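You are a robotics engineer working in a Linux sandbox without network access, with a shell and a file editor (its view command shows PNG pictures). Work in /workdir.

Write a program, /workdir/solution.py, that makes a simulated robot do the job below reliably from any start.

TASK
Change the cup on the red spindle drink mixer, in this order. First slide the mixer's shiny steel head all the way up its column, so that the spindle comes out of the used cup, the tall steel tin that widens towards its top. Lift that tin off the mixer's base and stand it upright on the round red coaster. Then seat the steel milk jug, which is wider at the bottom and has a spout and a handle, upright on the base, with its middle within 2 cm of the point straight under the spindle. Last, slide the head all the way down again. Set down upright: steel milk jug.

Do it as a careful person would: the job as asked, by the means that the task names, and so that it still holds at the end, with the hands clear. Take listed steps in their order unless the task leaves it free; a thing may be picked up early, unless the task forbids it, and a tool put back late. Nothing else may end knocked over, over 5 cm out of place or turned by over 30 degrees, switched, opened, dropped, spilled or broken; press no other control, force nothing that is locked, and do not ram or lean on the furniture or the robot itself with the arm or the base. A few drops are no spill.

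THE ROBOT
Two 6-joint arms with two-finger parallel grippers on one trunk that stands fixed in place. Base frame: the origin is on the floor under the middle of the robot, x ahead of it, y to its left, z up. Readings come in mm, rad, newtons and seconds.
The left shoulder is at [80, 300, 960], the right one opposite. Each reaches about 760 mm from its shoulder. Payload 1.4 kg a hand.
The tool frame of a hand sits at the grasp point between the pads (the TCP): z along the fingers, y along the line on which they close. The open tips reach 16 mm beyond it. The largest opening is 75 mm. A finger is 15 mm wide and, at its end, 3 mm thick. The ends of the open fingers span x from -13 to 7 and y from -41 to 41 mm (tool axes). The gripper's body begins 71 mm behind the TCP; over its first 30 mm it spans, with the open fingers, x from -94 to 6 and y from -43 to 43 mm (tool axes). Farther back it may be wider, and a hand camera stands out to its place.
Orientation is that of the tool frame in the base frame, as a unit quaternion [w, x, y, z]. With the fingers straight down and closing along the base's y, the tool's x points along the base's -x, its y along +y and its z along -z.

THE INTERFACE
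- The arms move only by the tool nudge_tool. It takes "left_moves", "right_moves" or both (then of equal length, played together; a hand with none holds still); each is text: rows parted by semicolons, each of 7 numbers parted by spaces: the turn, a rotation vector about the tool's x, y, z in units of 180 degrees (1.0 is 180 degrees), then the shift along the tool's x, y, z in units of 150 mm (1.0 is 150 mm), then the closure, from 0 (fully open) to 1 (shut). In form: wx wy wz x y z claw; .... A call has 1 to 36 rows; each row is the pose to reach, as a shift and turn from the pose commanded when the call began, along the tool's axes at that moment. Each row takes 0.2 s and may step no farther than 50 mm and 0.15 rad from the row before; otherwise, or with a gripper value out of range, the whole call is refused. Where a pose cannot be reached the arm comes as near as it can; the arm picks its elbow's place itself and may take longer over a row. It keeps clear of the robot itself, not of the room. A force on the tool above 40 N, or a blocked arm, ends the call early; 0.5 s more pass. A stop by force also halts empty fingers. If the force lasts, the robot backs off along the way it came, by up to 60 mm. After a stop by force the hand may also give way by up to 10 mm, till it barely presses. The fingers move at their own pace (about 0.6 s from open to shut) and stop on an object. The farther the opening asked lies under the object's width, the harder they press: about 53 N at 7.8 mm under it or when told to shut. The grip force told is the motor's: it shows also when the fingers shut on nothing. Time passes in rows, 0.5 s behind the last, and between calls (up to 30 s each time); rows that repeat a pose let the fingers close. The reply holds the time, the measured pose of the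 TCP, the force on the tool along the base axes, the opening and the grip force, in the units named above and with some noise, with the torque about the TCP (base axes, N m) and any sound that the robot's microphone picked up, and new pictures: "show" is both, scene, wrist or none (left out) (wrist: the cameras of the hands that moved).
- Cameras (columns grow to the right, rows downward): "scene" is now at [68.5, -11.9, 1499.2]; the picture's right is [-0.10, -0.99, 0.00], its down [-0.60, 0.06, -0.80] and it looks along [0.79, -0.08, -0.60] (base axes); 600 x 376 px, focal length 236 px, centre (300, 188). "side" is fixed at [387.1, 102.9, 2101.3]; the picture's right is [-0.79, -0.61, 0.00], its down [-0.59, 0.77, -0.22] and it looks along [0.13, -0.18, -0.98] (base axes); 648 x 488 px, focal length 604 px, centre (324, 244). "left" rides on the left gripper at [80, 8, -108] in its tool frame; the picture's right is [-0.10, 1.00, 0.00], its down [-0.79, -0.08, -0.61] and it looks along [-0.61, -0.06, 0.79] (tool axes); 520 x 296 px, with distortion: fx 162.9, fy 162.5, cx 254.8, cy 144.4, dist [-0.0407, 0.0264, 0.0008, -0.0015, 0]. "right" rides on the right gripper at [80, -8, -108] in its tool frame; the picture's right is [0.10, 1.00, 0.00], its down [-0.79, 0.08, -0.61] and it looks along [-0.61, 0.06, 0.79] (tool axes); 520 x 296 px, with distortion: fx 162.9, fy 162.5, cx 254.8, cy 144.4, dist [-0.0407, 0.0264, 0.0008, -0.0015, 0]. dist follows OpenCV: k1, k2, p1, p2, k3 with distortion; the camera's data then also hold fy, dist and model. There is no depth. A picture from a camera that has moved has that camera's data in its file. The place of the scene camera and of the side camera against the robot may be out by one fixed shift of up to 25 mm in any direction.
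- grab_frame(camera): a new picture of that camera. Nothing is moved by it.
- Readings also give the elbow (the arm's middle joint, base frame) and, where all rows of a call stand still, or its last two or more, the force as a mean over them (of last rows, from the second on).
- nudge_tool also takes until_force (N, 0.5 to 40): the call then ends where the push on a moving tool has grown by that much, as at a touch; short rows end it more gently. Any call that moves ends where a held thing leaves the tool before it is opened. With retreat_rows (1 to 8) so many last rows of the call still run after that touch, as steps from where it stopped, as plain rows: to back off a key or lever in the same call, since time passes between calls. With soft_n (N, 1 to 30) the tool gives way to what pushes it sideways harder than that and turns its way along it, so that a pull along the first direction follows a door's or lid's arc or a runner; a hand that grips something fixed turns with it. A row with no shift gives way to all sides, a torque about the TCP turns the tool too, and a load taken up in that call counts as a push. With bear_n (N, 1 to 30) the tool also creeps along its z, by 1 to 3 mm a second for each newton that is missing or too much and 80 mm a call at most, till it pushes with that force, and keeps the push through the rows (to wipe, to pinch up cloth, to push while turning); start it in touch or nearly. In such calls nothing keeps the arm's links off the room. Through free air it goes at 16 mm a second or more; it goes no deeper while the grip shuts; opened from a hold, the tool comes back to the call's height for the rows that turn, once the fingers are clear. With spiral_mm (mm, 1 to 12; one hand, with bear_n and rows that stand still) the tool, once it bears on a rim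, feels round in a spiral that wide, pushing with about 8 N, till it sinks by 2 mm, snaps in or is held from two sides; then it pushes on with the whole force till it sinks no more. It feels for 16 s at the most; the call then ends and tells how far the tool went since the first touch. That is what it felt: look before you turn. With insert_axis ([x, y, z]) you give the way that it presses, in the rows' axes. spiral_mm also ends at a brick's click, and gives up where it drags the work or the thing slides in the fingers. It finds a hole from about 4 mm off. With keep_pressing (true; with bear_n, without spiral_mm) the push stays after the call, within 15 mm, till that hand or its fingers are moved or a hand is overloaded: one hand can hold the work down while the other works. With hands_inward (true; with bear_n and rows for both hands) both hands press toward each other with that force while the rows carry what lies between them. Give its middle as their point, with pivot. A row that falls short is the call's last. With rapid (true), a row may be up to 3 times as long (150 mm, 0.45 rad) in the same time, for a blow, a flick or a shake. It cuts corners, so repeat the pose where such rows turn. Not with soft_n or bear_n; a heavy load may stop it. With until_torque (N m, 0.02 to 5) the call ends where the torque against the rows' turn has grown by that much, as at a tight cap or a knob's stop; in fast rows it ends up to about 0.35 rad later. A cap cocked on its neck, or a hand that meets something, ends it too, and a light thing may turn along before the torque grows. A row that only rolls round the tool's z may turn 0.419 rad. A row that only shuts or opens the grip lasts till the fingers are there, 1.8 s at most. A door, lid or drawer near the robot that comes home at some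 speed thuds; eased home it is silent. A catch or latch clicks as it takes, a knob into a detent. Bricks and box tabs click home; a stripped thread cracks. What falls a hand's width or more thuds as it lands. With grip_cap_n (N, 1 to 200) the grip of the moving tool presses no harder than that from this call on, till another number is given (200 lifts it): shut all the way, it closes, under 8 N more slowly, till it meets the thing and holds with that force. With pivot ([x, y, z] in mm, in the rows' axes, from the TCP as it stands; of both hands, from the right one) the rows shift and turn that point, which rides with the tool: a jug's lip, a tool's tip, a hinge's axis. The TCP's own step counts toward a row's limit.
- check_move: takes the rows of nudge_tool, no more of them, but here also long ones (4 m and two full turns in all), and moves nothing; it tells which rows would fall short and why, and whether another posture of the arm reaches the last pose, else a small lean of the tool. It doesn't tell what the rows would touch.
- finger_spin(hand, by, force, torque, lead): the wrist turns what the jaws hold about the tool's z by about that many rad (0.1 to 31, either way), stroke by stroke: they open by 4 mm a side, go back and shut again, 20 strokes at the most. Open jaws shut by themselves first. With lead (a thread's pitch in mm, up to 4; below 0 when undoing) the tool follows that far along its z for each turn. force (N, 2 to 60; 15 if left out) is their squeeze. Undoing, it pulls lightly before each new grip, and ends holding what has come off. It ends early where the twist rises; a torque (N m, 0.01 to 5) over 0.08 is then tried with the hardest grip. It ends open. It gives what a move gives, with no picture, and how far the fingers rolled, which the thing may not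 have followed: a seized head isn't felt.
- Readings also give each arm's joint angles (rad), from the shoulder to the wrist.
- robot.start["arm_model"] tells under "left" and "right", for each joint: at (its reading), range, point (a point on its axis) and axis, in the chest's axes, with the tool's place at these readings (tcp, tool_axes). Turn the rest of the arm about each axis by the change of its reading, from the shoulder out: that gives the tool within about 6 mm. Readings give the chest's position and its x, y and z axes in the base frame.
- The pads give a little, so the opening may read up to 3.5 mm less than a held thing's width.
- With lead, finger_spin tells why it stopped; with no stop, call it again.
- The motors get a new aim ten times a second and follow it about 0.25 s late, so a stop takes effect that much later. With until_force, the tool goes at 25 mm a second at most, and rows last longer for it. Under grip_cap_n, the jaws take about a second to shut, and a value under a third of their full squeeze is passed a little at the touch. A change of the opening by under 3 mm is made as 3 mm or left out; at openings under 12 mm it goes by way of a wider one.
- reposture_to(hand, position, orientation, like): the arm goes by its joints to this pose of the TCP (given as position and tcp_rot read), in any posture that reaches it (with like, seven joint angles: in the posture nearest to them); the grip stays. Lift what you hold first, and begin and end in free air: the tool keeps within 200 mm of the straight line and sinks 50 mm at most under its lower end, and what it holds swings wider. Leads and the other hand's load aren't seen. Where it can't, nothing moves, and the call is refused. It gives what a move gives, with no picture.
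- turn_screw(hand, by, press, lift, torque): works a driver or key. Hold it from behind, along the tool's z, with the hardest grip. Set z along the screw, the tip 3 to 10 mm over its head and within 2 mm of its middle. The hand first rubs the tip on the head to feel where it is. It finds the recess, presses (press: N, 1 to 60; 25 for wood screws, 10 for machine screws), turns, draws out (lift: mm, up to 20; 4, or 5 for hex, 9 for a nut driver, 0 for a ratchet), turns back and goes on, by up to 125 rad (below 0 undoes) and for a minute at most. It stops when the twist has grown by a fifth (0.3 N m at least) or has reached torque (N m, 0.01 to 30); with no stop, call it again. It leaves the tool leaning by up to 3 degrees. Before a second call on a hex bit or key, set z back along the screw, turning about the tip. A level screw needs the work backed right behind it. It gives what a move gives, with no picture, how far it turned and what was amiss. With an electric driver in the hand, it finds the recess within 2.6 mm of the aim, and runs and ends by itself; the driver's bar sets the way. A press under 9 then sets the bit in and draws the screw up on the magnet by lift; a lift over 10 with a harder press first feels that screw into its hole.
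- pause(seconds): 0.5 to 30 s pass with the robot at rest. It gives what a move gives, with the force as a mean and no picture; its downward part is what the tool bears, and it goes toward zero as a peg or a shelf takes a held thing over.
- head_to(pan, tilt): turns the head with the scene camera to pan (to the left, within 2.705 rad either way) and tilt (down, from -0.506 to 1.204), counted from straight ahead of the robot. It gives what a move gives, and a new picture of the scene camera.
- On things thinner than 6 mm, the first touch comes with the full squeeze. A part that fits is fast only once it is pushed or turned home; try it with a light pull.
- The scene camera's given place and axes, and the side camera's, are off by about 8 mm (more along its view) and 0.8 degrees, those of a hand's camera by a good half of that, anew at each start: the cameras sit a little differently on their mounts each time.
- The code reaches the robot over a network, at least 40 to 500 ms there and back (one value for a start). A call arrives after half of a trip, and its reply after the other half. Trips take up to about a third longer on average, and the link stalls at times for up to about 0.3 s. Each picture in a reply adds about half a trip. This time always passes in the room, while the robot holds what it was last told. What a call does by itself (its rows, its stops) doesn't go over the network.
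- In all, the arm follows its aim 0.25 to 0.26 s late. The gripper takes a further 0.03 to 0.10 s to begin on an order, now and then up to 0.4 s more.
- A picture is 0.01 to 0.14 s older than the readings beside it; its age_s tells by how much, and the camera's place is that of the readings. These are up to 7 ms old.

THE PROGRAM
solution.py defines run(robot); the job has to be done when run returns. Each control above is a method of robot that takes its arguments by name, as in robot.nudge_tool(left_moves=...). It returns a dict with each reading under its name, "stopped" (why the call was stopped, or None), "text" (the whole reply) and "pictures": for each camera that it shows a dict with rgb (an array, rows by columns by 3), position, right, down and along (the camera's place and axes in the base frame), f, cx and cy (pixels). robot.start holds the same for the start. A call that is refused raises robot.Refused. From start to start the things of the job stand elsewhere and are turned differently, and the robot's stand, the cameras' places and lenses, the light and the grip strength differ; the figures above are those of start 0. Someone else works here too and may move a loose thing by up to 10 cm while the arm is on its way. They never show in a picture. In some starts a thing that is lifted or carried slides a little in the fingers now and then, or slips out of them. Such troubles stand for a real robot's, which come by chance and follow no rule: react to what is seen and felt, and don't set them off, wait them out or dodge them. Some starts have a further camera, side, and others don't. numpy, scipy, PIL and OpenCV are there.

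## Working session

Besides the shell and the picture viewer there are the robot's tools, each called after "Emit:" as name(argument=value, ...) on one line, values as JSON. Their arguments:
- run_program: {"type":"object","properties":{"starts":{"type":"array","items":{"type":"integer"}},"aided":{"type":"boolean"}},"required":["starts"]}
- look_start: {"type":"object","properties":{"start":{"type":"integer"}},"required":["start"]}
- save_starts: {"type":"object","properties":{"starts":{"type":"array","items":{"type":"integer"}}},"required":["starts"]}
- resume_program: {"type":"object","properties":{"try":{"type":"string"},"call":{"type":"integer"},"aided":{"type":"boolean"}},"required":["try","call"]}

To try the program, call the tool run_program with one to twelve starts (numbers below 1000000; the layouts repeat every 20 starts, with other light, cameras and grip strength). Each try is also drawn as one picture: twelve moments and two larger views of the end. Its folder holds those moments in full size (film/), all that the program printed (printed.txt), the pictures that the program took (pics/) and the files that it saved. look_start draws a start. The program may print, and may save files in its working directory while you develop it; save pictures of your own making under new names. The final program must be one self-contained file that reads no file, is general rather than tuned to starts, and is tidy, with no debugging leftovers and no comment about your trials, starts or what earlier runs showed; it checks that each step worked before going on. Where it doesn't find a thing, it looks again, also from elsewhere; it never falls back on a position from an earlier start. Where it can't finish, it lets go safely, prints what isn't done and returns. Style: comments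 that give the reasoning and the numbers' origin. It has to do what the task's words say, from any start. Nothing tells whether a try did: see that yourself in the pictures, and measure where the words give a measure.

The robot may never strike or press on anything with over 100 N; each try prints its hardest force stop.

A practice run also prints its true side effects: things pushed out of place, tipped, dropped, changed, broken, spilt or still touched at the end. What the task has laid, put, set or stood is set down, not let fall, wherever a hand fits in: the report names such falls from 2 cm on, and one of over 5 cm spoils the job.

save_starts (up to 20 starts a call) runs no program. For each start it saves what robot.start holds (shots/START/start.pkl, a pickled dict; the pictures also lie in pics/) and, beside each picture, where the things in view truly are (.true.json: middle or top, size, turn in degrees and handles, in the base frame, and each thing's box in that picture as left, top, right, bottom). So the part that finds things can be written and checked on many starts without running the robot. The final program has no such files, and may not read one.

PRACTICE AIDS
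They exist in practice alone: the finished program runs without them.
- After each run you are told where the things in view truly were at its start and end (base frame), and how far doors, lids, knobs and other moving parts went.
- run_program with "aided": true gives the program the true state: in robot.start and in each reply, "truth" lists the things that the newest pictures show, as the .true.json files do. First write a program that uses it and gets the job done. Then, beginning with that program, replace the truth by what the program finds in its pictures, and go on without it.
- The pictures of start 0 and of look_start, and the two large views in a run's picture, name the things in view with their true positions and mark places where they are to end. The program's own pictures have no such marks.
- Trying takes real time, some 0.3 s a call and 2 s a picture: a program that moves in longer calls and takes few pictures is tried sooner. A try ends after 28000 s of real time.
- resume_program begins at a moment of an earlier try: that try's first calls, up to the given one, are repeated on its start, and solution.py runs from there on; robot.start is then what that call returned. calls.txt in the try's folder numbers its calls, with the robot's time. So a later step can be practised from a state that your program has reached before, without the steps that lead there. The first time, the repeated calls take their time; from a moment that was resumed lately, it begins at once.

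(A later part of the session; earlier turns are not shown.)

```bash
cd /workdir; ls; wc -l src/*; cat dev/s.sh; dev/s.sh 028_start49 'step|grip|TROUBLE|HANG|PLAN|SLID|retreat|let_go|HELD' 120 190
```

```text
__pycache__
dbg.txt
dev
pics
runs
shots
solution.py
src
start0
   69 src/10_base.py
  131 src/20_view.py
  226 src/30_shapes.py
  305 src/40_arm.py
  233 src/50_bench.py
  346 src/60_plan.py
  157 src/70_lookout.py
  269 src/75_steps.py
   85 src/79_job.py
 1821 total
#!/bin/bash
# s.sh run pattern [n]
grep -E "$2" /workdir/runs/$1/dbg.txt | sed -E 's/ +/ /g; s/\[ /[/g; s/\. /  /g; s/ +/ /g; s/the commanded pose.*//; s/\.\]/]/g' | cut -c1-${4:-170} | head -${3:-60}
 28.7 15 grip 0 9.6 52.2 T[670 -240 920] tilt 0 yaw 0.0 T[561 -35 900] tilt 0 yaw 0.0
 96.6 26 grip 45 44.6 0.1 T[670 -240 920] tilt 0 yaw 0.0 T[561 -35 900] tilt 0 yaw 0.0
 98.9 27 SLID True 120 119.9
114.7 34 PLAN jug right 0 20 10.0 [649 -72 900] 20.0 spare 6 cost 139/2352
140.1 36 PLAN jug right 0 20 10.0 [649 -72 900] 20.0 spare 6 cost 139/2352
162.8 47 grip 0 71.0 51.6 T[670 -240 920] tilt 0 yaw 0.0 T[562 -33.3 900 ] tilt 0 yaw 1.0
164.9 48 step foot [560.6 -32.3 907.8] op 71.0 miss [-2.6 -1.3 2.2] trim [1.2 -0.9 12.6] go ---+-- T[562 -32.3 905 ] tilt 1 yaw 1.0
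164.9 49 HANG [-3.2 1 -2.7 -0.7 0.7 -9.1] bend [-0.6 5.7 0.5] handle 1 T[562 -32.3 905 ] tilt 1 yaw 1.0
170.8 50 step foot [568.2 -27 916 ] op 71.0 miss [-1.4 -3.8 -6 ] trim [2.6 -1.5 -3.6] go -+-+-+ T[572 -25.3 917 ] tilt 0 yaw 1.0
172.3 51 step foot [579.5 -30.9 909.2] op 71.0 miss [0.5 0.9 0.8] trim [2.9 -1 -3.1] go -+-+-- T[585 -29.3 909 ] tilt 1 yaw 1.0
173.8 52 step foot [595.4 -33.1 911.6] op 71.0 miss [-0.4 -0.6 -1.6] trim [2.6 -0.8 -4.2] go -+-+-- T[601 -32.3 911 ] tilt 1 yaw 1.0
175.5 53 step foot [610.4 -45.4 911.9] op 71.0 miss [-0.4 0.4 -1.9] trim [2.4 -0.8 -5.6] go -+-+-- T[616 -44.3 912 ] tilt 1 yaw 1.0
177.2 54 step foot [622.9 -61.3 907.2] op 71.0 miss [2.1 1.3 2.8] trim [4.1 -0.1 -1.9] go -+---- T[629 -58.8 906 ] tilt 1 yaw 3.0
179.5 55 step foot [641.5 -73.8 910 ] op 71.0 miss [-1.5 -1.2 0 ] trim [3.3 -0.8 -1.9] go -+---- T[648.3 -73.1 911 ] tilt 0 yaw 11.0
180.7 57 HANG [-2.7 2.2 -1.1 -1.4 -0.9 -7.3] bend [-0.7 5.7 0.5] handle 13 T[648.3 -73.1 911 ] tilt 0 yaw 11.0
187.1 58 HELD shift [-24.7 -4.2 2.1] was mid [643.2 -72.3 967.5] T[648.3 -73.1 911 ] tilt 0 yaw 11.0
188.5 59 step foot [638.9 -75.7 903.3] op 71.0 miss [1.1 0.7 6.7] trim [-0.3 -2 9.6] go --+--- T[643.3 -75.1 900 ] tilt 1 yaw 11.0
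189.8 60 step foot [640.4 -74.9 901.2] op 71.0 miss [-1.5 -0.8 -2.9] trim [-1.1 -2.3 7.6] go --+--- T[644.3 -75.1 900 ] tilt 0 yaw 11.0
191.1 61 step foot [642.7 -74 901.3] op 71.0 miss [-3.8 -1.7 -5.1] trim [-2.5 -2.9 4 ] go --+--- T[646.3 -74.1 900 ] tilt 1 yaw 11.0
193.9 63 grip 75.0 75.0 0.0 T[670 -240 920] tilt 0 yaw 0.0 T[646.3 -74.1 900 ] tilt 0 yaw 11.0
196.6 64 let_go foot [583.5 -94.1 935.8] op 75.0 trim [0 0 0] T[646.3 -74.1 900 ] tilt 0 yaw 11.0
205.0 69 PLAN tin right -1 35 0.0 [589 48 900] 30.0 spare 6 cost 1269/3387
218.6 71 PLAN tin right -1 35 0.0 [589 48 900] 30.0 spare 6 cost 1278/3396
237.0 79 grip 0 7.4 52.3 T[667 -241 919] tilt 2 yaw 8.0 T[646.3 -74.1 900 ] tilt 0 yaw 11.0
238.9 80 step foot [669.8 -241.2 932.4] op 7.4 miss [0.2 0.9 -2.4] trim [2 -1.2 -1.2] go -+-++- T[667 -242 932] tilt 2 yaw 8.0
238.9 81 HANG [-1.4 -0.6 -0.9 -0 -0.2 0 ] bend [-0.7 4.6 0.6] handle 0 T[667 -242 932] tilt 2 yaw 8.0
241.7 82 step foot [656.2 -234.4 929.3] op 7.4 miss [-0.6 -2.5 0.7] trim [-1.3 1.3 7.8] go +-+-++ T[652 -237 928] tilt 2 yaw 5.0
243.6 83 !! TROUBLE in step the tin has slid in the fingers
243.6 83 step foot [643.3 -224.6 929.7] op 6.2 miss [0.4 -0.4 0.3] trim [-1.6 0.9 8 ] go +-+-++ T[644 -227 925] tilt 5 yaw -2.0
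245.3 84 step foot [638.8 -225.7 928.4] op 6.2 miss [1.2 0.7 1.6] trim [-1.4 1.5 9.1] go +-+-++ T[639 -228 925] tilt 4 yaw -5.0
245.3 84 retreat foot [638.8 -225.7 928.4] op 6.2 trim [-1.4 1.5 9.1] T[639 -228 925] tilt 4 yaw -5.0
246.6 85 step foot [638.2 -225.5 922.7] op 6.2 miss [0.6 -0.1 0.7] trim [-1 1.1 9.5] go +-+-++ T[638 -227 919] tilt 5 yaw -5.0
247.9 86 step foot [640.9 -224.7 921.7] op 6.2 miss [-2.1 -0.9 -4 ] trim [-1.6 1.6 6.6] go +-+--+ T[641 -227 918] tilt 5 yaw -5.0
250.7 88 grip 28.0 28.2 0.1 T[647 -227 920] tilt 0 yaw -9.0 T[646.3 -74.1 900 ] tilt 0 yaw 11.0
253.6 89 let_go foot [585.6 -213.4 972.9] op 28.2 trim [0 0 0] T[647 -228 920] tilt 0 yaw -11.0
258.8 92 PLAN tin right -1 35 -10.0 [589 63 900] 30.0 spare 6 cost 1025/3126
269.3 94 PLAN tin right 1 45 30.0 [544 18 900] 30.0 spare 6 cost 977/3145
289.9 103 grip 0 6.5 52.2 T[644 -230 919] tilt 2 yaw -16.0 T[646.3 -74.1 900 ] tilt 0 yaw 11.0
291.6 104 step foot [649 -225.5 922.8] op 6.5 miss [-2.9 -0.9 7.2] trim [0.8 0.1 0.2] go ++-++- T[648 -229 921] tilt 2 yaw -16.0
292.9 105 step foot [642 -225 925.9] op 6.5 miss [4.2 -1.5 4.1] trim [-1.4 -0.2 9.8] go +-++-- T[641 -228 924] tilt 1 yaw -15.0
294.2 106 step foot [650.6 -224.6 940.4] op 6.5 miss [-4.5 -1.9 -10.4] trim [0.5 -0.4 9.3] go +----- T[647 -227 938] tilt 3 yaw -15.0
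295.5 107 step foot [645.9 -226.3 929.6] op 6.5 miss [0.2 -0.2 0.4] trim [-0.3 -1.9 4 ] go +-+-+- T[644 -228 927] tilt 2 yaw -15.0
295.5 108 HANG [-1.8 0 5.2 -1.1 -1.1 -40 ] bend [-0.7 4.4 0.3] handle -10 T[644 -228 927] tilt 2 yaw -15.0
298.1 109 step foot [636.6 -223.3 923 ] op 6.5 miss [1.7 1.5 7 ] trim [-0.8 -0.4 8.5] go +-+-++ T[635 -226 922] tilt 1 yaw -15.0
299.8 110 step foot [624.3 -214.7 929.8] op 6.5 miss [0.7 1 0.2] trim [-0.8 0.3 8.6] go +-+-++ T[622 -217 929] tilt 2 yaw -15.0
301.5 111 step foot [609.6 -206.1 930.6] op 6.5 miss [0.4 -0.2 -0.6] trim [-0.6 0 8.2] go +-+-++ T[607 -208 929] tilt 2 yaw -16.0
303.2 112 step foot [594.5 -195.3 930.1] op 6.5 miss [0.5 0.3 -0.1] trim [-0.3 -0.3 8.3] go +-+-++ T[591 -197 929] tilt 2 yaw -15.0
304.9 113 !! TROUBLE in step the tin has slid in the fingers
304.9 113 step foot [582.5 -179.4 932.9] op 4.0 miss [-2.5 -0.6 -2.9] trim [-1 -0.4 6.4] go +-+-++ T[584 -178 923] tilt 6 yaw -8.0
306.5 114 step foot [565.6 -179.8 929.4] op 4.0 miss [0 -0.1 0.6] trim [-1 -0.6 6.9] go +-+-++ T[568 -178 920] tilt 5 yaw -7.0
308.0 115 step foot [549.2 -180.1 930.4] op 3.1 miss [0.8 0.1 -0.4] trim [-0.6 -0.5 6.5] go +-+-++ T[556 -176 917] tilt 9 yaw -6.0
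308.0 115 retreat foot [549.2 -180.1 930.4] op 3.1 trim [-0.6 -0.5 6.5] T[556 -176 917] tilt 9 yaw -6.0
309.3 116 step foot [548.3 -180.1 924.7] op 3.1 miss [0.8 -0.1 0.7] trim [-0.2 -0.5 7 ] go +-+-++ T[555 -175 911] tilt 9 yaw -6.0
310.6 117 step foot [548.5 -179.8 919.5] op 3.1 miss [0.6 -0.4 0.2] trim [-0 -0.8 7.1] go +-+-++ T[556 -175 906] tilt 9 yaw -6.0
311.9 118 step foot [548.3 -180.1 914.2] op 3.1 miss [0.8 -0.1 0.3] trim [0.4 -0.9 7.3] go +-+-++ T[555 -175 901] tilt 9 yaw -6.0
313.2 119 step foot [548.5 -179.8 909.8] op 3.1 miss [0.7 -0.3 -0.6] trim [0.8 -1 6.8] go +-+-++ T[556 -175 896] tilt 9 yaw -6.0
314.5 120 step foot [552.7 -179.8 909 ] op 3.1 miss [-3.5 -0.3 -4.2] trim [-0.5 -1.2 4.1] go +-+-++ T[559 -175 895] tilt 10 yaw -7.0
315.8 121 step foot [552.4 -179.7 908.7] op 3.1 miss [-3.2 -0.5 -4.7] trim [-3.3 -0.4 -0.3] go +-++-+ T[558 -175 895] tilt 10 yaw -7.0
317.1 122 step foot [551.9 -179.2 907.5] op 3.1 miss [-2.7 -0.9 -3.8] trim [-2.1 -0.1 -13.2] go ++++-+ T[558 -175 895] tilt 10 yaw -7.0
319.9 124 grip 28.0 28.2 0.2 T[567 -169 899] tilt 2 yaw -5.0 T[646.3 -74.1 900 ] tilt 0 yaw 11.0
322.8 125 let_go foot [501.7 -207.1 959.6] op 28.2 trim [0 0 0] T[567 -169 900] tilt 0 yaw -4.0
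328.1 128 PLAN tin left 1 25 -30.0 None 0.0 spare 6 cost 2220/2221
339.9 130 PLAN tin left 1 25 -30.0 None 0.0 spare 6 cost 2134/2135
362.7 140 grip 0 7.4 51.4 T[565 -168 899] tilt 2 yaw -8.0 T[646.3 -74.1 900 ] tilt 0 yaw 11.0
364.7 141 !! TROUBLE in step the tin has slid in the fingers
364.7 141 step foot [575.8 -176 918 ] op 2.2 miss [-7.3 5.4 -8 ] trim [0 0.7 -9.3] go -+-+-+ T[567 -168 900] tilt 6 yaw 6.0
366.8 142 step foot [547.5 -177.4 920.2] op 1.9 miss [2.5 -2.6 9.8] trim [-3.4 -0 12 ] go +--+++ T[542 -169 897] tilt 9 yaw 5.0
366.8 142 retreat foot [547.5 -177.4 920.2] op 1.9 trim [-3.4 -0 12 ] T[542 -169 897] tilt 9 yaw 5.0
368.1 143 step foot [548.1 -178.1 916 ] op 1.9 miss [-0.6 0.7 -0.8] trim [-3.6 0.7 6.7] go +-+-++ T[542 -169 896] tilt 8 yaw 5.0
369.4 144 step foot [548.1 -178.8 915.9] op 1.9 miss [-0.6 1.4 -4.9] trim [-4.2 0.2 3.2] go +-+--+ T[542 -169 896] tilt 7 yaw 5.0
370.7 145 step foot [548.8 -178.8 915.6] op 1.9 miss [-1.3 1.5 -4.6] trim [-4.2 0.3 0.1] go +-+--+ T[542 -170 897] tilt 7 yaw 5.0
372.0 146 step foot [547.3 -177.3 914.3] op 1.9 miss [0.2 -0.1 -3.7] trim [-1.8 -2 -11.9] go ++-+-+ T[541 -169 896] tilt 7 yaw 5.0
374.7 148 grip 28.0 27.9 0.1 T[534 -165 900] tilt 0 yaw 5.0 T[646.3 -74.1 900 ] tilt 0 yaw 11.0
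377.4 149 let_go foot [495.3 -143.7 952.1] op 27.9 trim [0 0 0] T[534 -165 900] tilt 0 yaw 5.0
384.0 152 PLAN tin left 1 30 -30.0 None 0.0 spare 6 cost 1023/1023
395.1 154 PLAN tin left 1 30 -30.0 None 0.0 spare 6 cost 1068/1068
419.9 166 grip 0 7.8 52.3 T[533 -163 899] tilt 2 yaw 1.0 T[646.3 -74.1 900 ] tilt 0 yaw 11.0
421.8 167 step foot [534.8 -163.2 908.1] op 7.8 miss [1.2 -1.8 1.9] trim [0.9 -0.5 -4.9] go -+-+-- T[534 -161 907] tilt 1 yaw 1.0
421.8 168 HANG [-1.8 0.3 0 0.2 -0.6 19.7] bend [2.3 6 1 ] handle -10 T[534 -161 907] tilt 1 yaw 1.0
424.6 169 step foot [521.8 -146.9 903.2] op 7.8 miss [2.5 -2 6.8] trim [-0.5 0.4 9.2] go --+--+ T[520 -148 903] tilt 1 yaw 1.0
426.1 170 !! TROUBLE in step the tin has slid in the fingers
426.1 170 step foot [526.2 -140.5 922.8] op 1.9 miss [-6.2 5.5 -12.8] trim [-2.2 2.2 0.4] go --+--- T[526 -140 898] tilt 3 yaw 5.0
427.8 171 step foot [526.1 -138.9 919.4] op 1.9 miss [-6.1 3.9 -9.4] trim [-3.4 2.1 -21 ] go -+++-- T[526 -141 900] tilt 1 yaw 6.0
427.8 171 retreat foot [526.1 -138.9 919.4] op 1.9 trim [-3.4 2.1 -21 ] T[526 -141 900] tilt 1 yaw 6.0
429.1 172 step foot [526.3 -139.2 919.7] op 1.9 miss [-0.2 0.4 -5.3] trim [-1.9 0.7 -18.2] go -+-+-- T[527 -142 899] tilt 2 yaw 6.0
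430.5 173 step foot [526.5 -139.6 919.1] op 1.9 miss [-0.4 0.7 -4.4] trim [-1.7 0.7 -21.2] go -+-+-- T[527 -142 899] tilt 2 yaw 6.0
431.7 174 step foot [527.9 -140.4 918.2] op 1.9 miss [-1.7 1.5 -4.1] trim [-3.4 2 -30.3] go -+++-- T[528 -143 899] tilt 1 yaw 6.0
434.5 176 grip 28.0 27.9 0.0 T[527 -142 900] tilt 0 yaw 6.0 T[646.3 -74.1 900 ] tilt 0 yaw 11.0
437.4 177 let_go foot [473.9 -108.1 961.8] op 27.9 trim [0 0 0] T[527 -142 900] tilt 0 yaw 6.0
```

```bash
cd /workdir; cat src/75_steps* src/79_job*
```

```text
class Slide:
    """Slides the mixer's head to an end of its column, by the bar of its handle."""

    NEAR = 8  # the arm's readings tell the way along the column to within that

    def __init__(self, lookout, up):
        self.lookout, self.bench, self.up = lookout, lookout.bench, up
        self.arm = min(lookout.arms, key=lambda arm: flat(self.bench.place[MIXER] - arm.shoulder))
        self.ahead = heading(self.bench.yaw[MIXER])

    def bar(self):
        return self.bench.place[HEAD] + spin(self.bench.yaw[HEAD]) @ Head.BAR

    def run(self):
        arm, bench = self.arm, self.bench
        self.lookout.sight(arm, MIXER, bench.yaw[MIXER])
        if not self.up and not bench.at_goal(JUG):
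            raise Trouble("from close by, the jug isn't under the spindle")
        # The fingers close above and below the bar. Pointing them up a little lengthens the reach,
        # of which some is needed for the command: it leads by 80 mm while the head is pushed up.
        top = self.bar() + (Head.TRAVEL - bench.head_lift() + 80) * UP
        for pitch in (-5, -15):
            axes = attitude(bench.yaw[MIXER], pitch, -90 * arm.side)
            if arm.reaches(top, axes):
                break
        arm.spread(45)
        try:
            arm.travel((self.bar() - 110 * self.ahead, axes), within=6)
            view = arm.look()
            self.lookout.align(arm, view, [HEAD, MIXER], (7, 7, 7))
            arm.move((self.bar() - 45 * self.ahead, axes), within=4)
            arm.move((self.bar() - 4 * self.ahead, axes), within=3, speed=50)
            if not 6 < arm.grip(0) < 15:  # the bar is 12 mm thick
                raise Trouble("the fingers didn't shut on the bar of the mixer's head")
            arm.relax()
            self.push()
        finally:
            arm.relax()
            arm.grip(45)
            place, axes = arm.pose()
            arm.move((place - np.clip(110 + (place - self.bar()) @ self.ahead, 0, 130) * self.ahead, axes), speed=80)

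    def left(self):
        lift = self.bench.head_lift()
        return Head.TRAVEL - lift if self.up else lift

    def push(self):
        """Strokes along the column, until the head is felt at the end of its travel."""
        arm, bench = self.arm, self.bench
        way, stops = 1 if self.up else -1, 0
        # The head moves at about 17 N upwards and 4 N downwards: friction, and its own weight.
        force = 18 if self.up else -6
        (origin, axes), joints, lift = arm.read(), arm.joints(), bench.head_lift()

        def pushing(z, share):
            return arm.chain.leading(origin * (1, 1, 0) + z * UP, axes, share * force * UP, joints)

        for _ in range(14):
            z, left = arm.read()[0][2], self.left()
            # It jumps ahead by 10 to 17 mm as it breaks free, so the strokes are that much short of the end.
            stroke = way * np.clip(left - 12, np.clip(left + 6, 6, 12), 50)
            # A lead that bent the soft wrist would tip the mixer, so each command is that for a plain force.
            rows = [pushing(z, share) for share in np.sin(np.linspace(0, np.pi / 2, 15)[1:])]
            rows += [pushing(z + part * stroke, 1) for part in np.minimum(np.arange(1, 16) / 14, 1)]
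            rows += [pushing(z + stroke, share) for share in np.linspace(1, 0, 8)[1:]]
            stopped = False
            try:
                arm.play(rows)
            except Trouble:
                # Against the end stop, push and friction together can pass the arm's force limit.
                # The arm then backs off and takes the head along, so another stroke has to follow.
                stopped, stops = True, stops + 1
                if left > 25 or stops > 2:
                    raise
            now = arm.read()[0][2]
            bench.place[HEAD] = bench.place[MIXER] + (lift + now - origin[2]) * UP
            if self.left() <= (2 if stops else -2):
                return
            if way * (now - z) < 1.5 and not stopped:
                if left <= self.NEAR:
                    return
                force += 2 * way
                if abs(force) > (26 if self.up else 14):
                    break
        raise Trouble(f"the mixer's head stopped {bench.head_lift():.0f} mm up its column")


class Carry:
    """Takes a vessel and stands it at its goal, or at a stop on the way."""

    def __init__(self, lookout, plan):
        self.lookout, self.bench, self.vessel, self.goal = lookout, lookout.bench, plan.vessel, GOALS[plan.vessel]
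        self.hang = self.datum = self.opening = None
        self.follow(plan)

    def follow(self, plan):
        if plan.grasp is None:
            raise Trouble(f"no arm has a clear way for the {self.vessel.name}")
        self.plan, self.arm, self.grasp, self.held = plan, plan.grasp.arm, plan.grasp, plan.grasp
        self.yaw, self.stop, self.end_yaw = plan.yaw, plan.stop, plan.end_yaw

    def run(self):
        arm, bench, lookout, vessel = self.arm, self.bench, self.lookout, self.vessel
        lookout.sight(arm, vessel, self.yaw)
        if bench.at_goal(vessel):
            return
        self.follow(Plan(lookout.arms, bench, vessel, self.plan.aside, arm))  # anew, after the closer look
        if self.arm is not arm:
            return
        end_shift = None
        if self.stop is None and flat(bench.place[self.goal] - bench.place[vessel]) > 80:
            # The vessel will block the hand's view, so the goal is sighted beforehand.
            shift = arm.shift
            lookout.sight(arm, self.goal, self.end_yaw)
            end_shift, arm.shift = arm.shift, shift
        lookout.sight(arm, vessel, self.yaw)
        self.hover()
        try:
            self.take()
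            self.bring(arm.shift if end_shift is None else end_shift)
        except Trouble:
            if self.holds() and self.hang is not None:
                self.retreat()
            raise
        finally:
            self.let_go()
        view = arm.face(bench.place[vessel if self.stop is not None else self.goal], self.end_yaw)
        if bench.over_base(bench.place[vessel]):
            lookout.align(arm, view, [MIXER], (3, 3, 3))
        lookout.refine(view, vessel)

    def target(self, yaw):
        return self.held.aim(self.bench.place[self.goal], yaw) if self.stop is None else self.stop

    def hover(self):
        """A last look, from just before and above the rim: the steeper, the surer its range."""
        arm, foot = self.arm, self.bench.place[self.vessel]
        if self.bench.over_base(foot):
            pose = self.grasp.pose(foot, self.yaw, back=50, up=35)
        else:
            place = self.grasp.pose(foot, self.yaw, back=35, up=65)[0]
            poses = [(place, attitude(self.yaw, pitch)) for pitch in (45, 35, 25, self.grasp.pitch)]
            pose = next((pose for pose in poses if arm.reaches(*pose)), poses[-1])
        arm.move(pose, within=6)
        self.lookout.align(arm, arm.look(), [self.vessel], (4, 5, 4))

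    def holds(self):
        least, most = self.grasp.HOLDS
        return self.arm.claw == 1 and least < self.arm.reading("opening") < most

    def take(self):
        arm, grasp, foot = self.arm, self.grasp, self.bench.place[self.vessel]
        arm.spread(grasp.OPENING)
        arm.move(grasp.pose(foot, self.yaw, *grasp.entry), within=2.5, speed=60)
        if self.vessel is JUG:
            # There are just 2 mm to spare on each side. From here the picture is sure across, not in range.
            view = arm.look()
            shift, score = self.bench.displacement(view, [JUG], (2, 4, 3))
            if score > Bench.FAINT:
                arm.correct(view, shift)
            arm.move(grasp.pose(foot, self.yaw, *grasp.entry), within=2, speed=60)
        arm.move(grasp.pose(foot, self.yaw), within=2.5, speed=40)
        self.opening = arm.grip(0)
        if not self.holds():
            raise Trouble(f"the fingers didn't shut on the {self.vessel.name}")
        self.hang = np.r_[np.zeros(5), wrap(self.bench.yaw[self.vessel] - self.yaw)]
        self.datum = foot[2] + grasp.offset[2] - arm.read()[0][2] - 1  # the arm flexes by 1 mm under the load
        self.held, arm.load = grasp.holding(self.hang), self.vessel.weight
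        for _ in range(4):
            self.step(foot + Ways.HOVER * UP, self.yaw, grasp.settling(self.opening))
            if abs(self.bench.place[self.vessel][2] - foot[2] - Ways.HOVER) < 4:
                break
        self.opening = arm.reading("opening")
        self.measure()

    def level(self):
        """The readings tell the rise since the grasp within 2 mm, better than any picture."""
        arm = self.arm
        arm.shift = arm.shift + (arm.pose()[0][2] + self.hang[2] - arm.read()[0][2] - self.datum) * UP

    def step(self, foot, yaw, give=1.0):
        """A short step with the vessel, too short to drag it over should it slip; then the hold is checked.

        A slide shows in the opening: 6 mm along the jug's cone, or of wall out of a pinch, take 1 mm off it.
        """
        arm = self.arm
        self.level()
        try:
            arm.inch(*self.held.pose(foot, yaw))
        finally:
            foot, yaw = self.held.foot()
            self.bench.place[self.vessel], self.bench.yaw[self.vessel] = foot, yaw + self.hang[5]
        if not self.holds():
            raise Trouble(f"the {self.vessel.name} has slipped out of the fingers")
        if abs(arm.reading("opening") - self.opening) > give:
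            raise Trouble(f"the {self.vessel.name} has slid in the fingers")

    def measure(self):
        """How the vessel hangs in the grasp, from the hand's picture."""
        arm, grasp, vessel = self.arm, self.grasp, self.vessel
        view = arm.look(holding=(vessel.hull() - self.held.offset) @ grasp.axes)
        doubt = np.array(grasp.SETTLES)

        def score(x, blur):  # x counts in spreads
            return vessel.fit(view, *grasp.placed(self.hang + x * doubt), blur) - 0.01 * (x ** 2).sum(1)

        guesses = grid(*[span(reach * bool(d), step) for d, reach, step in
                         zip(doubt, (3, 1.6, 2.2, 1, 1.8, 2), (1, 0.8, 0.75, 1, 0.6, 1))])
        self.hang = self.hang + doubt * search(score, guesses, 0.45 * (doubt > 0), starts=4)[0]
        self.held = grasp.holding(self.hang)
        self.level()
        if self.hang[2] < -8:
            raise Trouble(f"the {vessel.name} hangs too low in the fingers")

    def bring(self, end_shift):
        """Carry the vessel to just over its target, looking about after every six steps."""
        arm, ways = self.arm, Ways(self.held, self.bench, self.plan.spare - 12)
        yaws = ways.yaws[ways.ends(self.target(self.end_yaw))[0]]
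        yaw = min(yaws, key=lambda other: abs(other - self.end_yaw), default=self.end_yaw)
        way = ways.path(self.held.foot(), (self.target(yaw), yaw))[1:]
        for left, state in zip(range(len(way), 0, -1), way):
            # The arm's error goes over from that seen at the start to that seen at the end.
            arm.shift = arm.shift + (end_shift - arm.shift) / left
            self.step(*state)
            if left % 6 == 1 and self.lookout.watch(arm, self.vessel):
                raise Trouble("something has been moved meanwhile")
        self.measure()
        self.lookout.align_held(arm, self.vessel, *self.grasp.placed(self.hang[None]))
        for _ in range(5):
            self.step(self.target(yaw) + Ways.HOVER * UP, yaw)
            if flat(self.bench.place[self.vessel] - self.target(yaw)) < 2.5:
                break

    def retreat(self):
        """Off any edge, to the nearest place where the vessel can stand."""
        start, ways = self.held.foot(), Ways(self.held, self.bench, self.plan.spare - 12)
        end = ways.nearest(*start, among=ways.firm, within=np.inf)
        for state in ways.path(start, (ways.feet[end], ways.yaws[end]))[1:]:
            self.step(*state, give=np.inf)

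    def lower(self):
        """Down in short steps until the hand sinks no more. Friction also holds it at times, so
        above where the foot should touch, three steps have to gain nothing."""
        (foot, yaw), still = self.held.foot(), 0
        ground = self.bench.grounded(self.vessel, foot)
        for _ in range(20):
            height = self.held.foot()[0][2] - ground[2]
            self.step(ground + (height - 5) * UP, yaw, give=np.inf)
            now = self.held.foot()[0][2] - ground[2]
            still = still + 1 if height - now < 1.5 else 0
            if still >= (1 if now < 2.5 else 3) or now < -5:
                return

    def let_go(self):
        """Set down what is held, open, and draw the fingers out up and back."""
        arm, bench, grasp, vessel = self.arm, self.bench, self.grasp, self.vessel
        try:
            if self.holds() and self.hang is not None:
                self.lower()
        finally:
            if self.hang is not None:
                bench.place[vessel] = bench.grounded(vessel, bench.place[vessel])
            arm.relax()
            arm.grip(grasp.OPENING)
            (place, axes), back = arm.pose(), -heading(grasp.foot()[1])
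            clear = place + grasp.exit[0] * back + grasp.exit[1] * UP
            arm.move((clear, axes), (clear + (62 - grasp.exit[0]) * back + 15 * UP, axes), speed=50)


class Job:
    """Looks, does the first thing that is still to be done, and looks again."""

    ROUNDS = 25  # a job with no trouble takes up to seven
    REPEATS = 4  # so often the same trouble, and another try won't mend it

    def __init__(self, robot):
        link = Link(robot)
        self.arms, self.bench = (Arm(link, "left"), Arm(link, "right")), Bench()
        self.lookout = Lookout(link, self.arms, self.bench)
        self.pushed = None  # the end to which the head was last felt to go: True for the top

    def undone(self):
        """What is left to do, in order, each with its step."""
        bench, steps = self.bench, []
        jug_done = bench.at_goal(JUG)
        if not jug_done and not (self.pushed is True and bench.head_lift() == Head.TRAVEL):
            steps.append(("slide the head up", lambda: self.slide(True)))
        if not bench.at_goal(TIN):
            steps.append(("stand the tin on the coaster", lambda: self.carry(TIN)))
        if not jug_done:
            steps.append(("seat the jug under the spindle", lambda: self.carry(JUG)))
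        if not (jug_done and self.pushed is False and bench.head_lift() == 0):
            steps.append(("slide the head down", lambda: self.slide(False)))
        return steps

    def slide(self, up):
        Slide(self.lookout, up).run()
        self.pushed = up

    def carry(self, vessel):
        for arm in self.arms:
            if not arm.sighted:
                # How far an arm truly reaches decides where the other has to leave the vessel.
                near = min((MIXER, COASTER), key=lambda thing: flat(self.bench.place[thing] - arm.shoulder))
                self.lookout.sight(arm, near, 0)
                self.clear()
        if vessel is JUG and self.bench.over_base(self.bench.place[JUG]):
            # A further grasp has its own risk, so each try at a better seat asks for less margin.
            self.bench.doubt = max(self.bench.doubt - 0.75, 0)
        Carry(self.lookout, plan_carry(self.arms, self.bench, vessel)).run()

    def clear(self):
        """Park the arms: first straight back till the hand is before the mixer, then aside."""
        for arm in self.arms:
            place, axes = arm.pose()
            if place[2] < COUNTER + 30:
                # The hands start low before the counter's edge.
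                arm.travel((place + (-40, 0, 150), attitude(0, 75)))
                arm.park()
            elif flat(place - arm.parking) > 50:
                front = self.bench.place[MIXER][0] - 170 if MIXER in self.bench.place else place[0]
                arm.travel((np.array([min(place[0], front), place[1], max(place[2], Arm.CRUISE)]), axes))
                arm.park()

    def run(self):
        """Gives what is left undone. A step that fails is tried anew from a fresh look."""
        left, troubles = ["all of it"], []
        for _ in range(self.ROUNDS):
            try:
                self.clear()
                self.lookout.survey()
                steps = self.undone()
                left = [name for name, _ in steps]
                if not steps:
                    break
                steps[0][1]()
                troubles = []
            except Trouble as trouble:
                print(f"Trouble: {trouble}.")
                troubles.append(str(trouble))
                if troubles.count(str(trouble)) == self.REPEATS:
                    break
        try:
            self.clear()
        except Trouble as trouble:
            print(f"Trouble: {trouble}.")
        return left


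def run(robot):
    left = Job(robot).run()
    print("Not done: " + "; ".join(left) + "." if left else "Done.")
```

```bash
cd /workdir; for s in 69 95 213 87 85 68 40; do echo == $s; dev/s.sh 028_start$s 'grip 0|TROUBLE|MOVED|WATCH|END' 40 150; done; cat dev/sl2.py | head -40
```

```text
== 69
 28.9 15 grip 0 9.7 51.5 T[670 -240 920] tilt 0 yaw 0.0 T[561 -35 900] tilt 0 yaw 0.0
168.0 48 grip 0 70.7 52.1 T[670 -240 920] tilt 0 yaw 0.0 T[562 -33.3 900 ] tilt 0 yaw 1.0
176.7 51 !! TROUBLE in step the jug has slid in the fingers
253.9 78 grip 0 71.3 52.2 T[670 -240 920] tilt 0 yaw 0.0 T[585 -31.1 900 ] tilt 0 yaw 4.0
324.3 114 grip 0 8.4 52.0 T[667 -243 919] tilt 2 yaw 6.0 T[641.5 -76.9 900 ] tilt 0 yaw 14.0
330.6 118 !! TROUBLE in step the tin has slid in the fingers
375.5 139 grip 0 8.4 52.4 T[650 -226 919] tilt 2 yaw -16.0 T[641.5 -76.9 900 ] tilt 0 yaw 14.0
382.0 143 !! TROUBLE in step the tin has slid in the fingers
426.9 164 grip 0 8.6 52.0 T[641 -214 919] tilt 2 yaw 0.0 T[641.5 -76.9 900 ] tilt 0 yaw 14.0
536.9 219 grip 0 7.3 51.9 T[555 20 899] tilt 2 yaw 37.0 T[641.5 -76.9 900 ] tilt 0 yaw 14.0
544.9 224 !! TROUBLE in step the tin has slid in the fingers
605.0 247 grip 0 7.8 52.1 T[568 55 899] tilt 2 yaw 41.0 T[641.5 -76.9 900 ] tilt 0 yaw 14.0
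699.3 297 grip 0 71.3 51.5 T[665 265 905] tilt 0 yaw 71.0 T[642.5 -76.1 900 ] tilt 0 yaw 15.0
774.1 337 grip 0 9.7 52.2 T[665 265 905] tilt 0 yaw 71.0 T[666.1 -241.4 920 ] tilt 0 yaw 5.0
819.1 348 END tin [1 -1] jug axis [-3.9 -1.4] box [12 0] worst 12.0 head -0.0 cpu 225
== 95
 26.2 12 grip 0 9.8 52.9 T[670 -190 920] tilt 0 yaw 0.0 T[599 71 900] tilt 0 yaw 0.0
139.0 42 grip 0 71.8 52.4 T[670 -190 920] tilt 0 yaw 0.0 T[602 67.8 900 ] tilt 0 yaw -3.0
213.1 75 grip 0 8.0 53.1 T[668 -193 919] tilt 1 yaw 6.0 T[643 17.3 900 ] tilt 0 yaw -1.0
245.6 93 !! TROUBLE in step the tin has slid in the fingers
297.0 116 grip 0 8.4 53.3 T[533 -21 900] tilt 2 yaw -3.0 T[643 17.3 900 ] tilt 0 yaw -1.0
325.3 134 !! TROUBLE in step the tin has slid in the fingers
376.6 160 grip 0 6.3 53.3 T[575 138 900] tilt 1 yaw 28.0 T[643 17.3 900 ] tilt 0 yaw -1.0
449.5 201 grip 0 70.3 52.7 T[551 235 905] tilt 0 yaw 29.0 T[643 18.7 900 ] tilt 0 yaw 1.0
459.0 204 !! TROUBLE in step the right arm was stopped: stopped in row 5 (right hand): the held thing left the tool; 
508.8 226 grip 0 70.7 52.7 T[551 235 905] tilt 0 yaw 29.0 T[641 6.4 900 ] tilt 0 yaw 2.0
589.2 268 grip 0 9.8 53.0 T[551 235 905] tilt 0 yaw 29.0 T[667 -191 920] tilt 0 yaw 0.0
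633.9 279 END tin [1 -2] jug axis [-3 -1] box [13 -1] worst 13.0 head -0.0 cpu 166
== 213
 27.1 14 grip 0 9.9 57.9 T[670 -290 920] tilt 0 yaw 0.0 T[625 -43 900] tilt 0 yaw 0.0
118.0 41 grip 0 8.8 57.5 T[668 -290 919] tilt 1 yaw 4.0 T[625 -43 900] tilt 0 yaw 0.0
157.8 65 !! TROUBLE in step the tin has slid in the fingers
224.6 81 !! MOVED mixing tin [37 -74 0] yaw 27.0 tilt 0 L [-27 39.5 126.6] R [-205 -314.5 139.4]
224.6 82 !! TROUBLE in align the left hand's camera doesn't show the tin where it stood
286.7 101 grip 0 7.1 58.4 T[565 -142 900] tilt 1 yaw 26.0 T[625 -43 900] tilt 0 yaw 0.0
396.8 170 !! MOVED steel milk jug [8 8 0] yaw 11.0 tilt 0 L [-320.1 434.8 166.6] R [1.6 -1.6 34.6]
402.5 175 grip 0 73.1 58.0 T[539 200 905] tilt 0 yaw 76.0 T[633.3 -38.1 900 ] tilt 0 yaw 11.0
479.6 222 grip 0 9.9 57.5 T[539 200 905] tilt 0 yaw 76.0 T[661 -286 920] tilt 0 yaw 0.0
523.8 233 END tin [4 -3] jug axis [-9 4] box [7 4] worst 9.8 head -0.0 cpu 147
== 87
 27.3 14 grip 0 9.7 58.7 T[670 -190 920] tilt 0 yaw 0.0 T[599 88 900] tilt 0 yaw 0.0
156.5 46 grip 0 71.3 59.2 T[670 -190 920] tilt 0 yaw 0.0 T[599 87.3 900 ] tilt 0 yaw -1.0
164.1 49 !! TROUBLE in step the left arm was stopped: stopped in row 4 (left hand): the held thing left the tool; 
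225.8 65 grip 0 7.6 58.8 T[668 -191 919] tilt 2 yaw 4.0 T[604 80 900] tilt 0 yaw 0.0
230.8 68 !! TROUBLE in step the tin has slid in the fingers
298.6 93 grip 0 9.4 58.7 T[664 -188 919] tilt 2 yaw -6.0 T[604 80 900] tilt 0 yaw 0.0
401.4 146 grip 0 7.2 59.5 T[523 -20 900] tilt 0 yaw 17.0 T[604 80 900] tilt 0 yaw 0.0
491.6 203 grip 0 72.4 59.1 T[597 266 905] tilt 0 yaw 37.0 T[604 80 900] tilt 0 yaw 0.0
571.9 252 grip 0 9.7 59.2 T[597 266 905] tilt 0 yaw 37.0 T[662.1 -194.3 920 ] tilt 0 yaw -6.0
624.0 264 END tin [1 1] jug axis [-7.9 -4.3] box [8 -6] worst 10.0 head -0.0 cpu 171
== 85
 28.0 13 grip 0 9.6 51.2 T[670 -190 920] tilt 0 yaw 0.0 T[587 101 900] tilt 0 yaw 0.0
135.0 42 grip 0 71.2 50.5 T[670 -190 920] tilt 0 yaw 0.0 T[587 101 900] tilt 0 yaw 0.0
210.9 72 !! MOVED mixing tin [-14 -27 0] yaw 0.0 tilt 0 L [-356.3 563.6 127.1] R [-58.1 -24.8 102 ]
212.1 74 !! TROUBLE in align the right hand's camera doesn't show the tin where it stood
252.4 88 grip 0 8.8 50.6 T[657 -221 919] tilt 2 yaw 3.0 T[641 -10 900] tilt 0 yaw 0.0
353.4 139 grip 0 7.2 51.2 T[524 -20 900] tilt 1 yaw 24.0 T[641 -10 900] tilt 0 yaw 0.0
461.7 201 grip 0 71.2 51.1 T[542 278 905] tilt 0 yaw 53.0 T[644 -8.1 900 ] tilt 0 yaw 4.0
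543.2 239 grip 0 9.6 51.5 T[542 278 905] tilt 0 yaw 53.0 T[662 -191.1 920 ] tilt 0 yaw 4.0
589.3 250 END tin [1 0] jug axis [-8 -1.1] box [8 0] worst 8.0 head -0.0 cpu 146
== 68
 27.2 13 grip 0 9.6 59.6 T[670 -140 920] tilt 0 yaw 0.0 T[604 46 900] tilt 0 yaw 0.0
128.0 42 grip 0 71.4 60.1 T[670 -140 920] tilt 0 yaw 0.0 T[607.1 42.4 900 ] tilt 0 yaw -5.0
140.1 47 !! TROUBLE in step the left arm was stopped: stopped in row 5 (left hand): the held thing left the tool; 
175.5 58 !! MOVED mixing tin [-10 -28 0] yaw 0.0 tilt 0 L [-353.5 521.6 123 ] R [-46.1 -36 99.9]
176.8 60 !! TROUBLE in align the right hand's camera doesn't show the tin where it stood
221.1 76 grip 0 8.6 59.9 T[663 -172 919] tilt 2 yaw 2.0 T[640.1 23.7 900 ] tilt 0 yaw -6.0
312.1 127 grip 0 6.4 59.7 T[525 -2 899] tilt 1 yaw 12.0 T[640.1 23.7 900 ] tilt 0 yaw -6.0
404.8 185 grip 0 71.0 59.3 T[627 296 905] tilt 0 yaw 58.0 T[640.1 23.4 900 ] tilt 0 yaw -5.0
476.7 226 grip 0 9.6 59.9 T[627 296 905] tilt 0 yaw 58.0 T[661.5 -138.9 920 ] tilt 0 yaw -15.0
521.5 237 END tin [2 2] jug axis [-8.5 1.1] box [7 -3] worst 8.5 head -0.0 cpu 127
== 40
 29.0 13 grip 0 9.7 52.7 T[670 -140 920] tilt 0 yaw 0.0 T[518 72 900] tilt 0 yaw 0.0
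141.3 36 !! MOVED steel milk jug [81 -38 0] yaw 0.0 tilt 0 L [-49.9 15.3 108.6] R [-233.9 -453.9 175.7]
141.3 37 !! TROUBLE in align the left hand's camera doesn't show the jug where it stood
198.6 53 grip 0 71.8 52.9 T[670 -140 920] tilt 0 yaw 0.0 T[601 36.2 900 ] tilt 0 yaw 3.0
211.0 58 !! TROUBLE in step the right arm was stopped: stopped in row 6 (right hand): the held thing left the tool; 
266.6 74 grip 0 7.4 52.9 T[666 -141 919] tilt 2 yaw 9.0 T[633.2 35.8 900 ] tilt 0 yaw 8.0
279.0 81 !! TROUBLE in step the tin has slid in the fingers
341.5 103 grip 0 7.2 53.0 T[641 -120 920] tilt 1 yaw -17.0 T[633.2 35.8 900 ] tilt 0 yaw 8.0
462.1 157 grip 0 5.9 53.4 T[524 119 899] tilt 2 yaw 5.0 T[633.2 35.8 900 ] tilt 0 yaw 8.0
552.3 201 grip 0 71.4 53.2 T[619 190 905] tilt 0 yaw 25.0 T[633.2 36.5 900 ] tilt 0 yaw 9.0
580.5 215 !! TROUBLE in step the jug has slid in the fingers
640.1 245 grip 0 71.3 52.5 T[619 190 905] tilt 0 yaw 25.0 T[657 -124.4 920 ] tilt 0 yaw -2.0
699.7 273 grip 0 9.7 53.5 T[619 190 905] tilt 0 yaw 25.0 T[669 -138.7 920 ] tilt 0 yaw -1.0
745.7 284 END tin [2 -1] jug axis [-1 2.3] box [15 2] worst 15.1 head -0.0 cpu 230
import pickle,sys,glob,re,numpy as np
np.set_printoptions(precision=0,suppress=True,linewidth=200)
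for d in sorted(glob.glob('runs/*_start*')):
    if int(d[5:8])<int(sys.argv[1]): continue
    try: L=pickle.load(open(d+'/log.pkl','rb'))
    except Exception: continue
    for k in range(2,len(L)-1):
        a,b=L[k-1],L[k]
        for h in ('left','right'):
            if h+'_opening' not in a or h+'_opening' not in b or b.get('control')=='grab': continue
            def near(r):
                j=[t for t in r.get('truth') or [] if t['name'] in('steel milk jug','mixing tin') and np.linalg.norm(np.subtract(t['centre'],r[h+'_position']))<110]
                return sorted(j,key=lambda t:np.linalg.norm(np.subtract(t['centre'],r[h+'_position'])))[:1]
            j=near(a)
            if not j or a[h+'_gripper_force']<25 or a[h+'_opening']<1: continue
            lost=b[h+'_opening']<1 or (b[h+'_gripper_force']<20 and abs(b[h+'_opening']-a[h+'_opening'])<12 and b[h+'_opening']<74)
            if not lost: continue
            j=j[0]; c=L[min(k+2,len(L)-1)]
            e=[t for t in c.get('truth') or [] if t['name']==j['name']]
            e=e[0] if e else dict(centre=[0,0,0],tilt=-1)
            m=re.search(r'row (\d+)',b.get('stopped') or '')
            print(d[5:],k+1,h[0],j['name'][-3:],'from',np.array(j['centre'][:2]),'footz',j['foot_top_z'][0],'t%d'%j['tilt'],'op %.1f'%a[h+'_opening'],'hand moved',np.subtract(b[h+'_position'],a[h+'_position']),'row',m and m.group(1),'op %.1f F %.0f'%(b[h+'_opening'],b[h+'_gripper_force']),'-> moved',np.subtract(e['centre'],j['centre']),'TILT',e['tilt'])
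```

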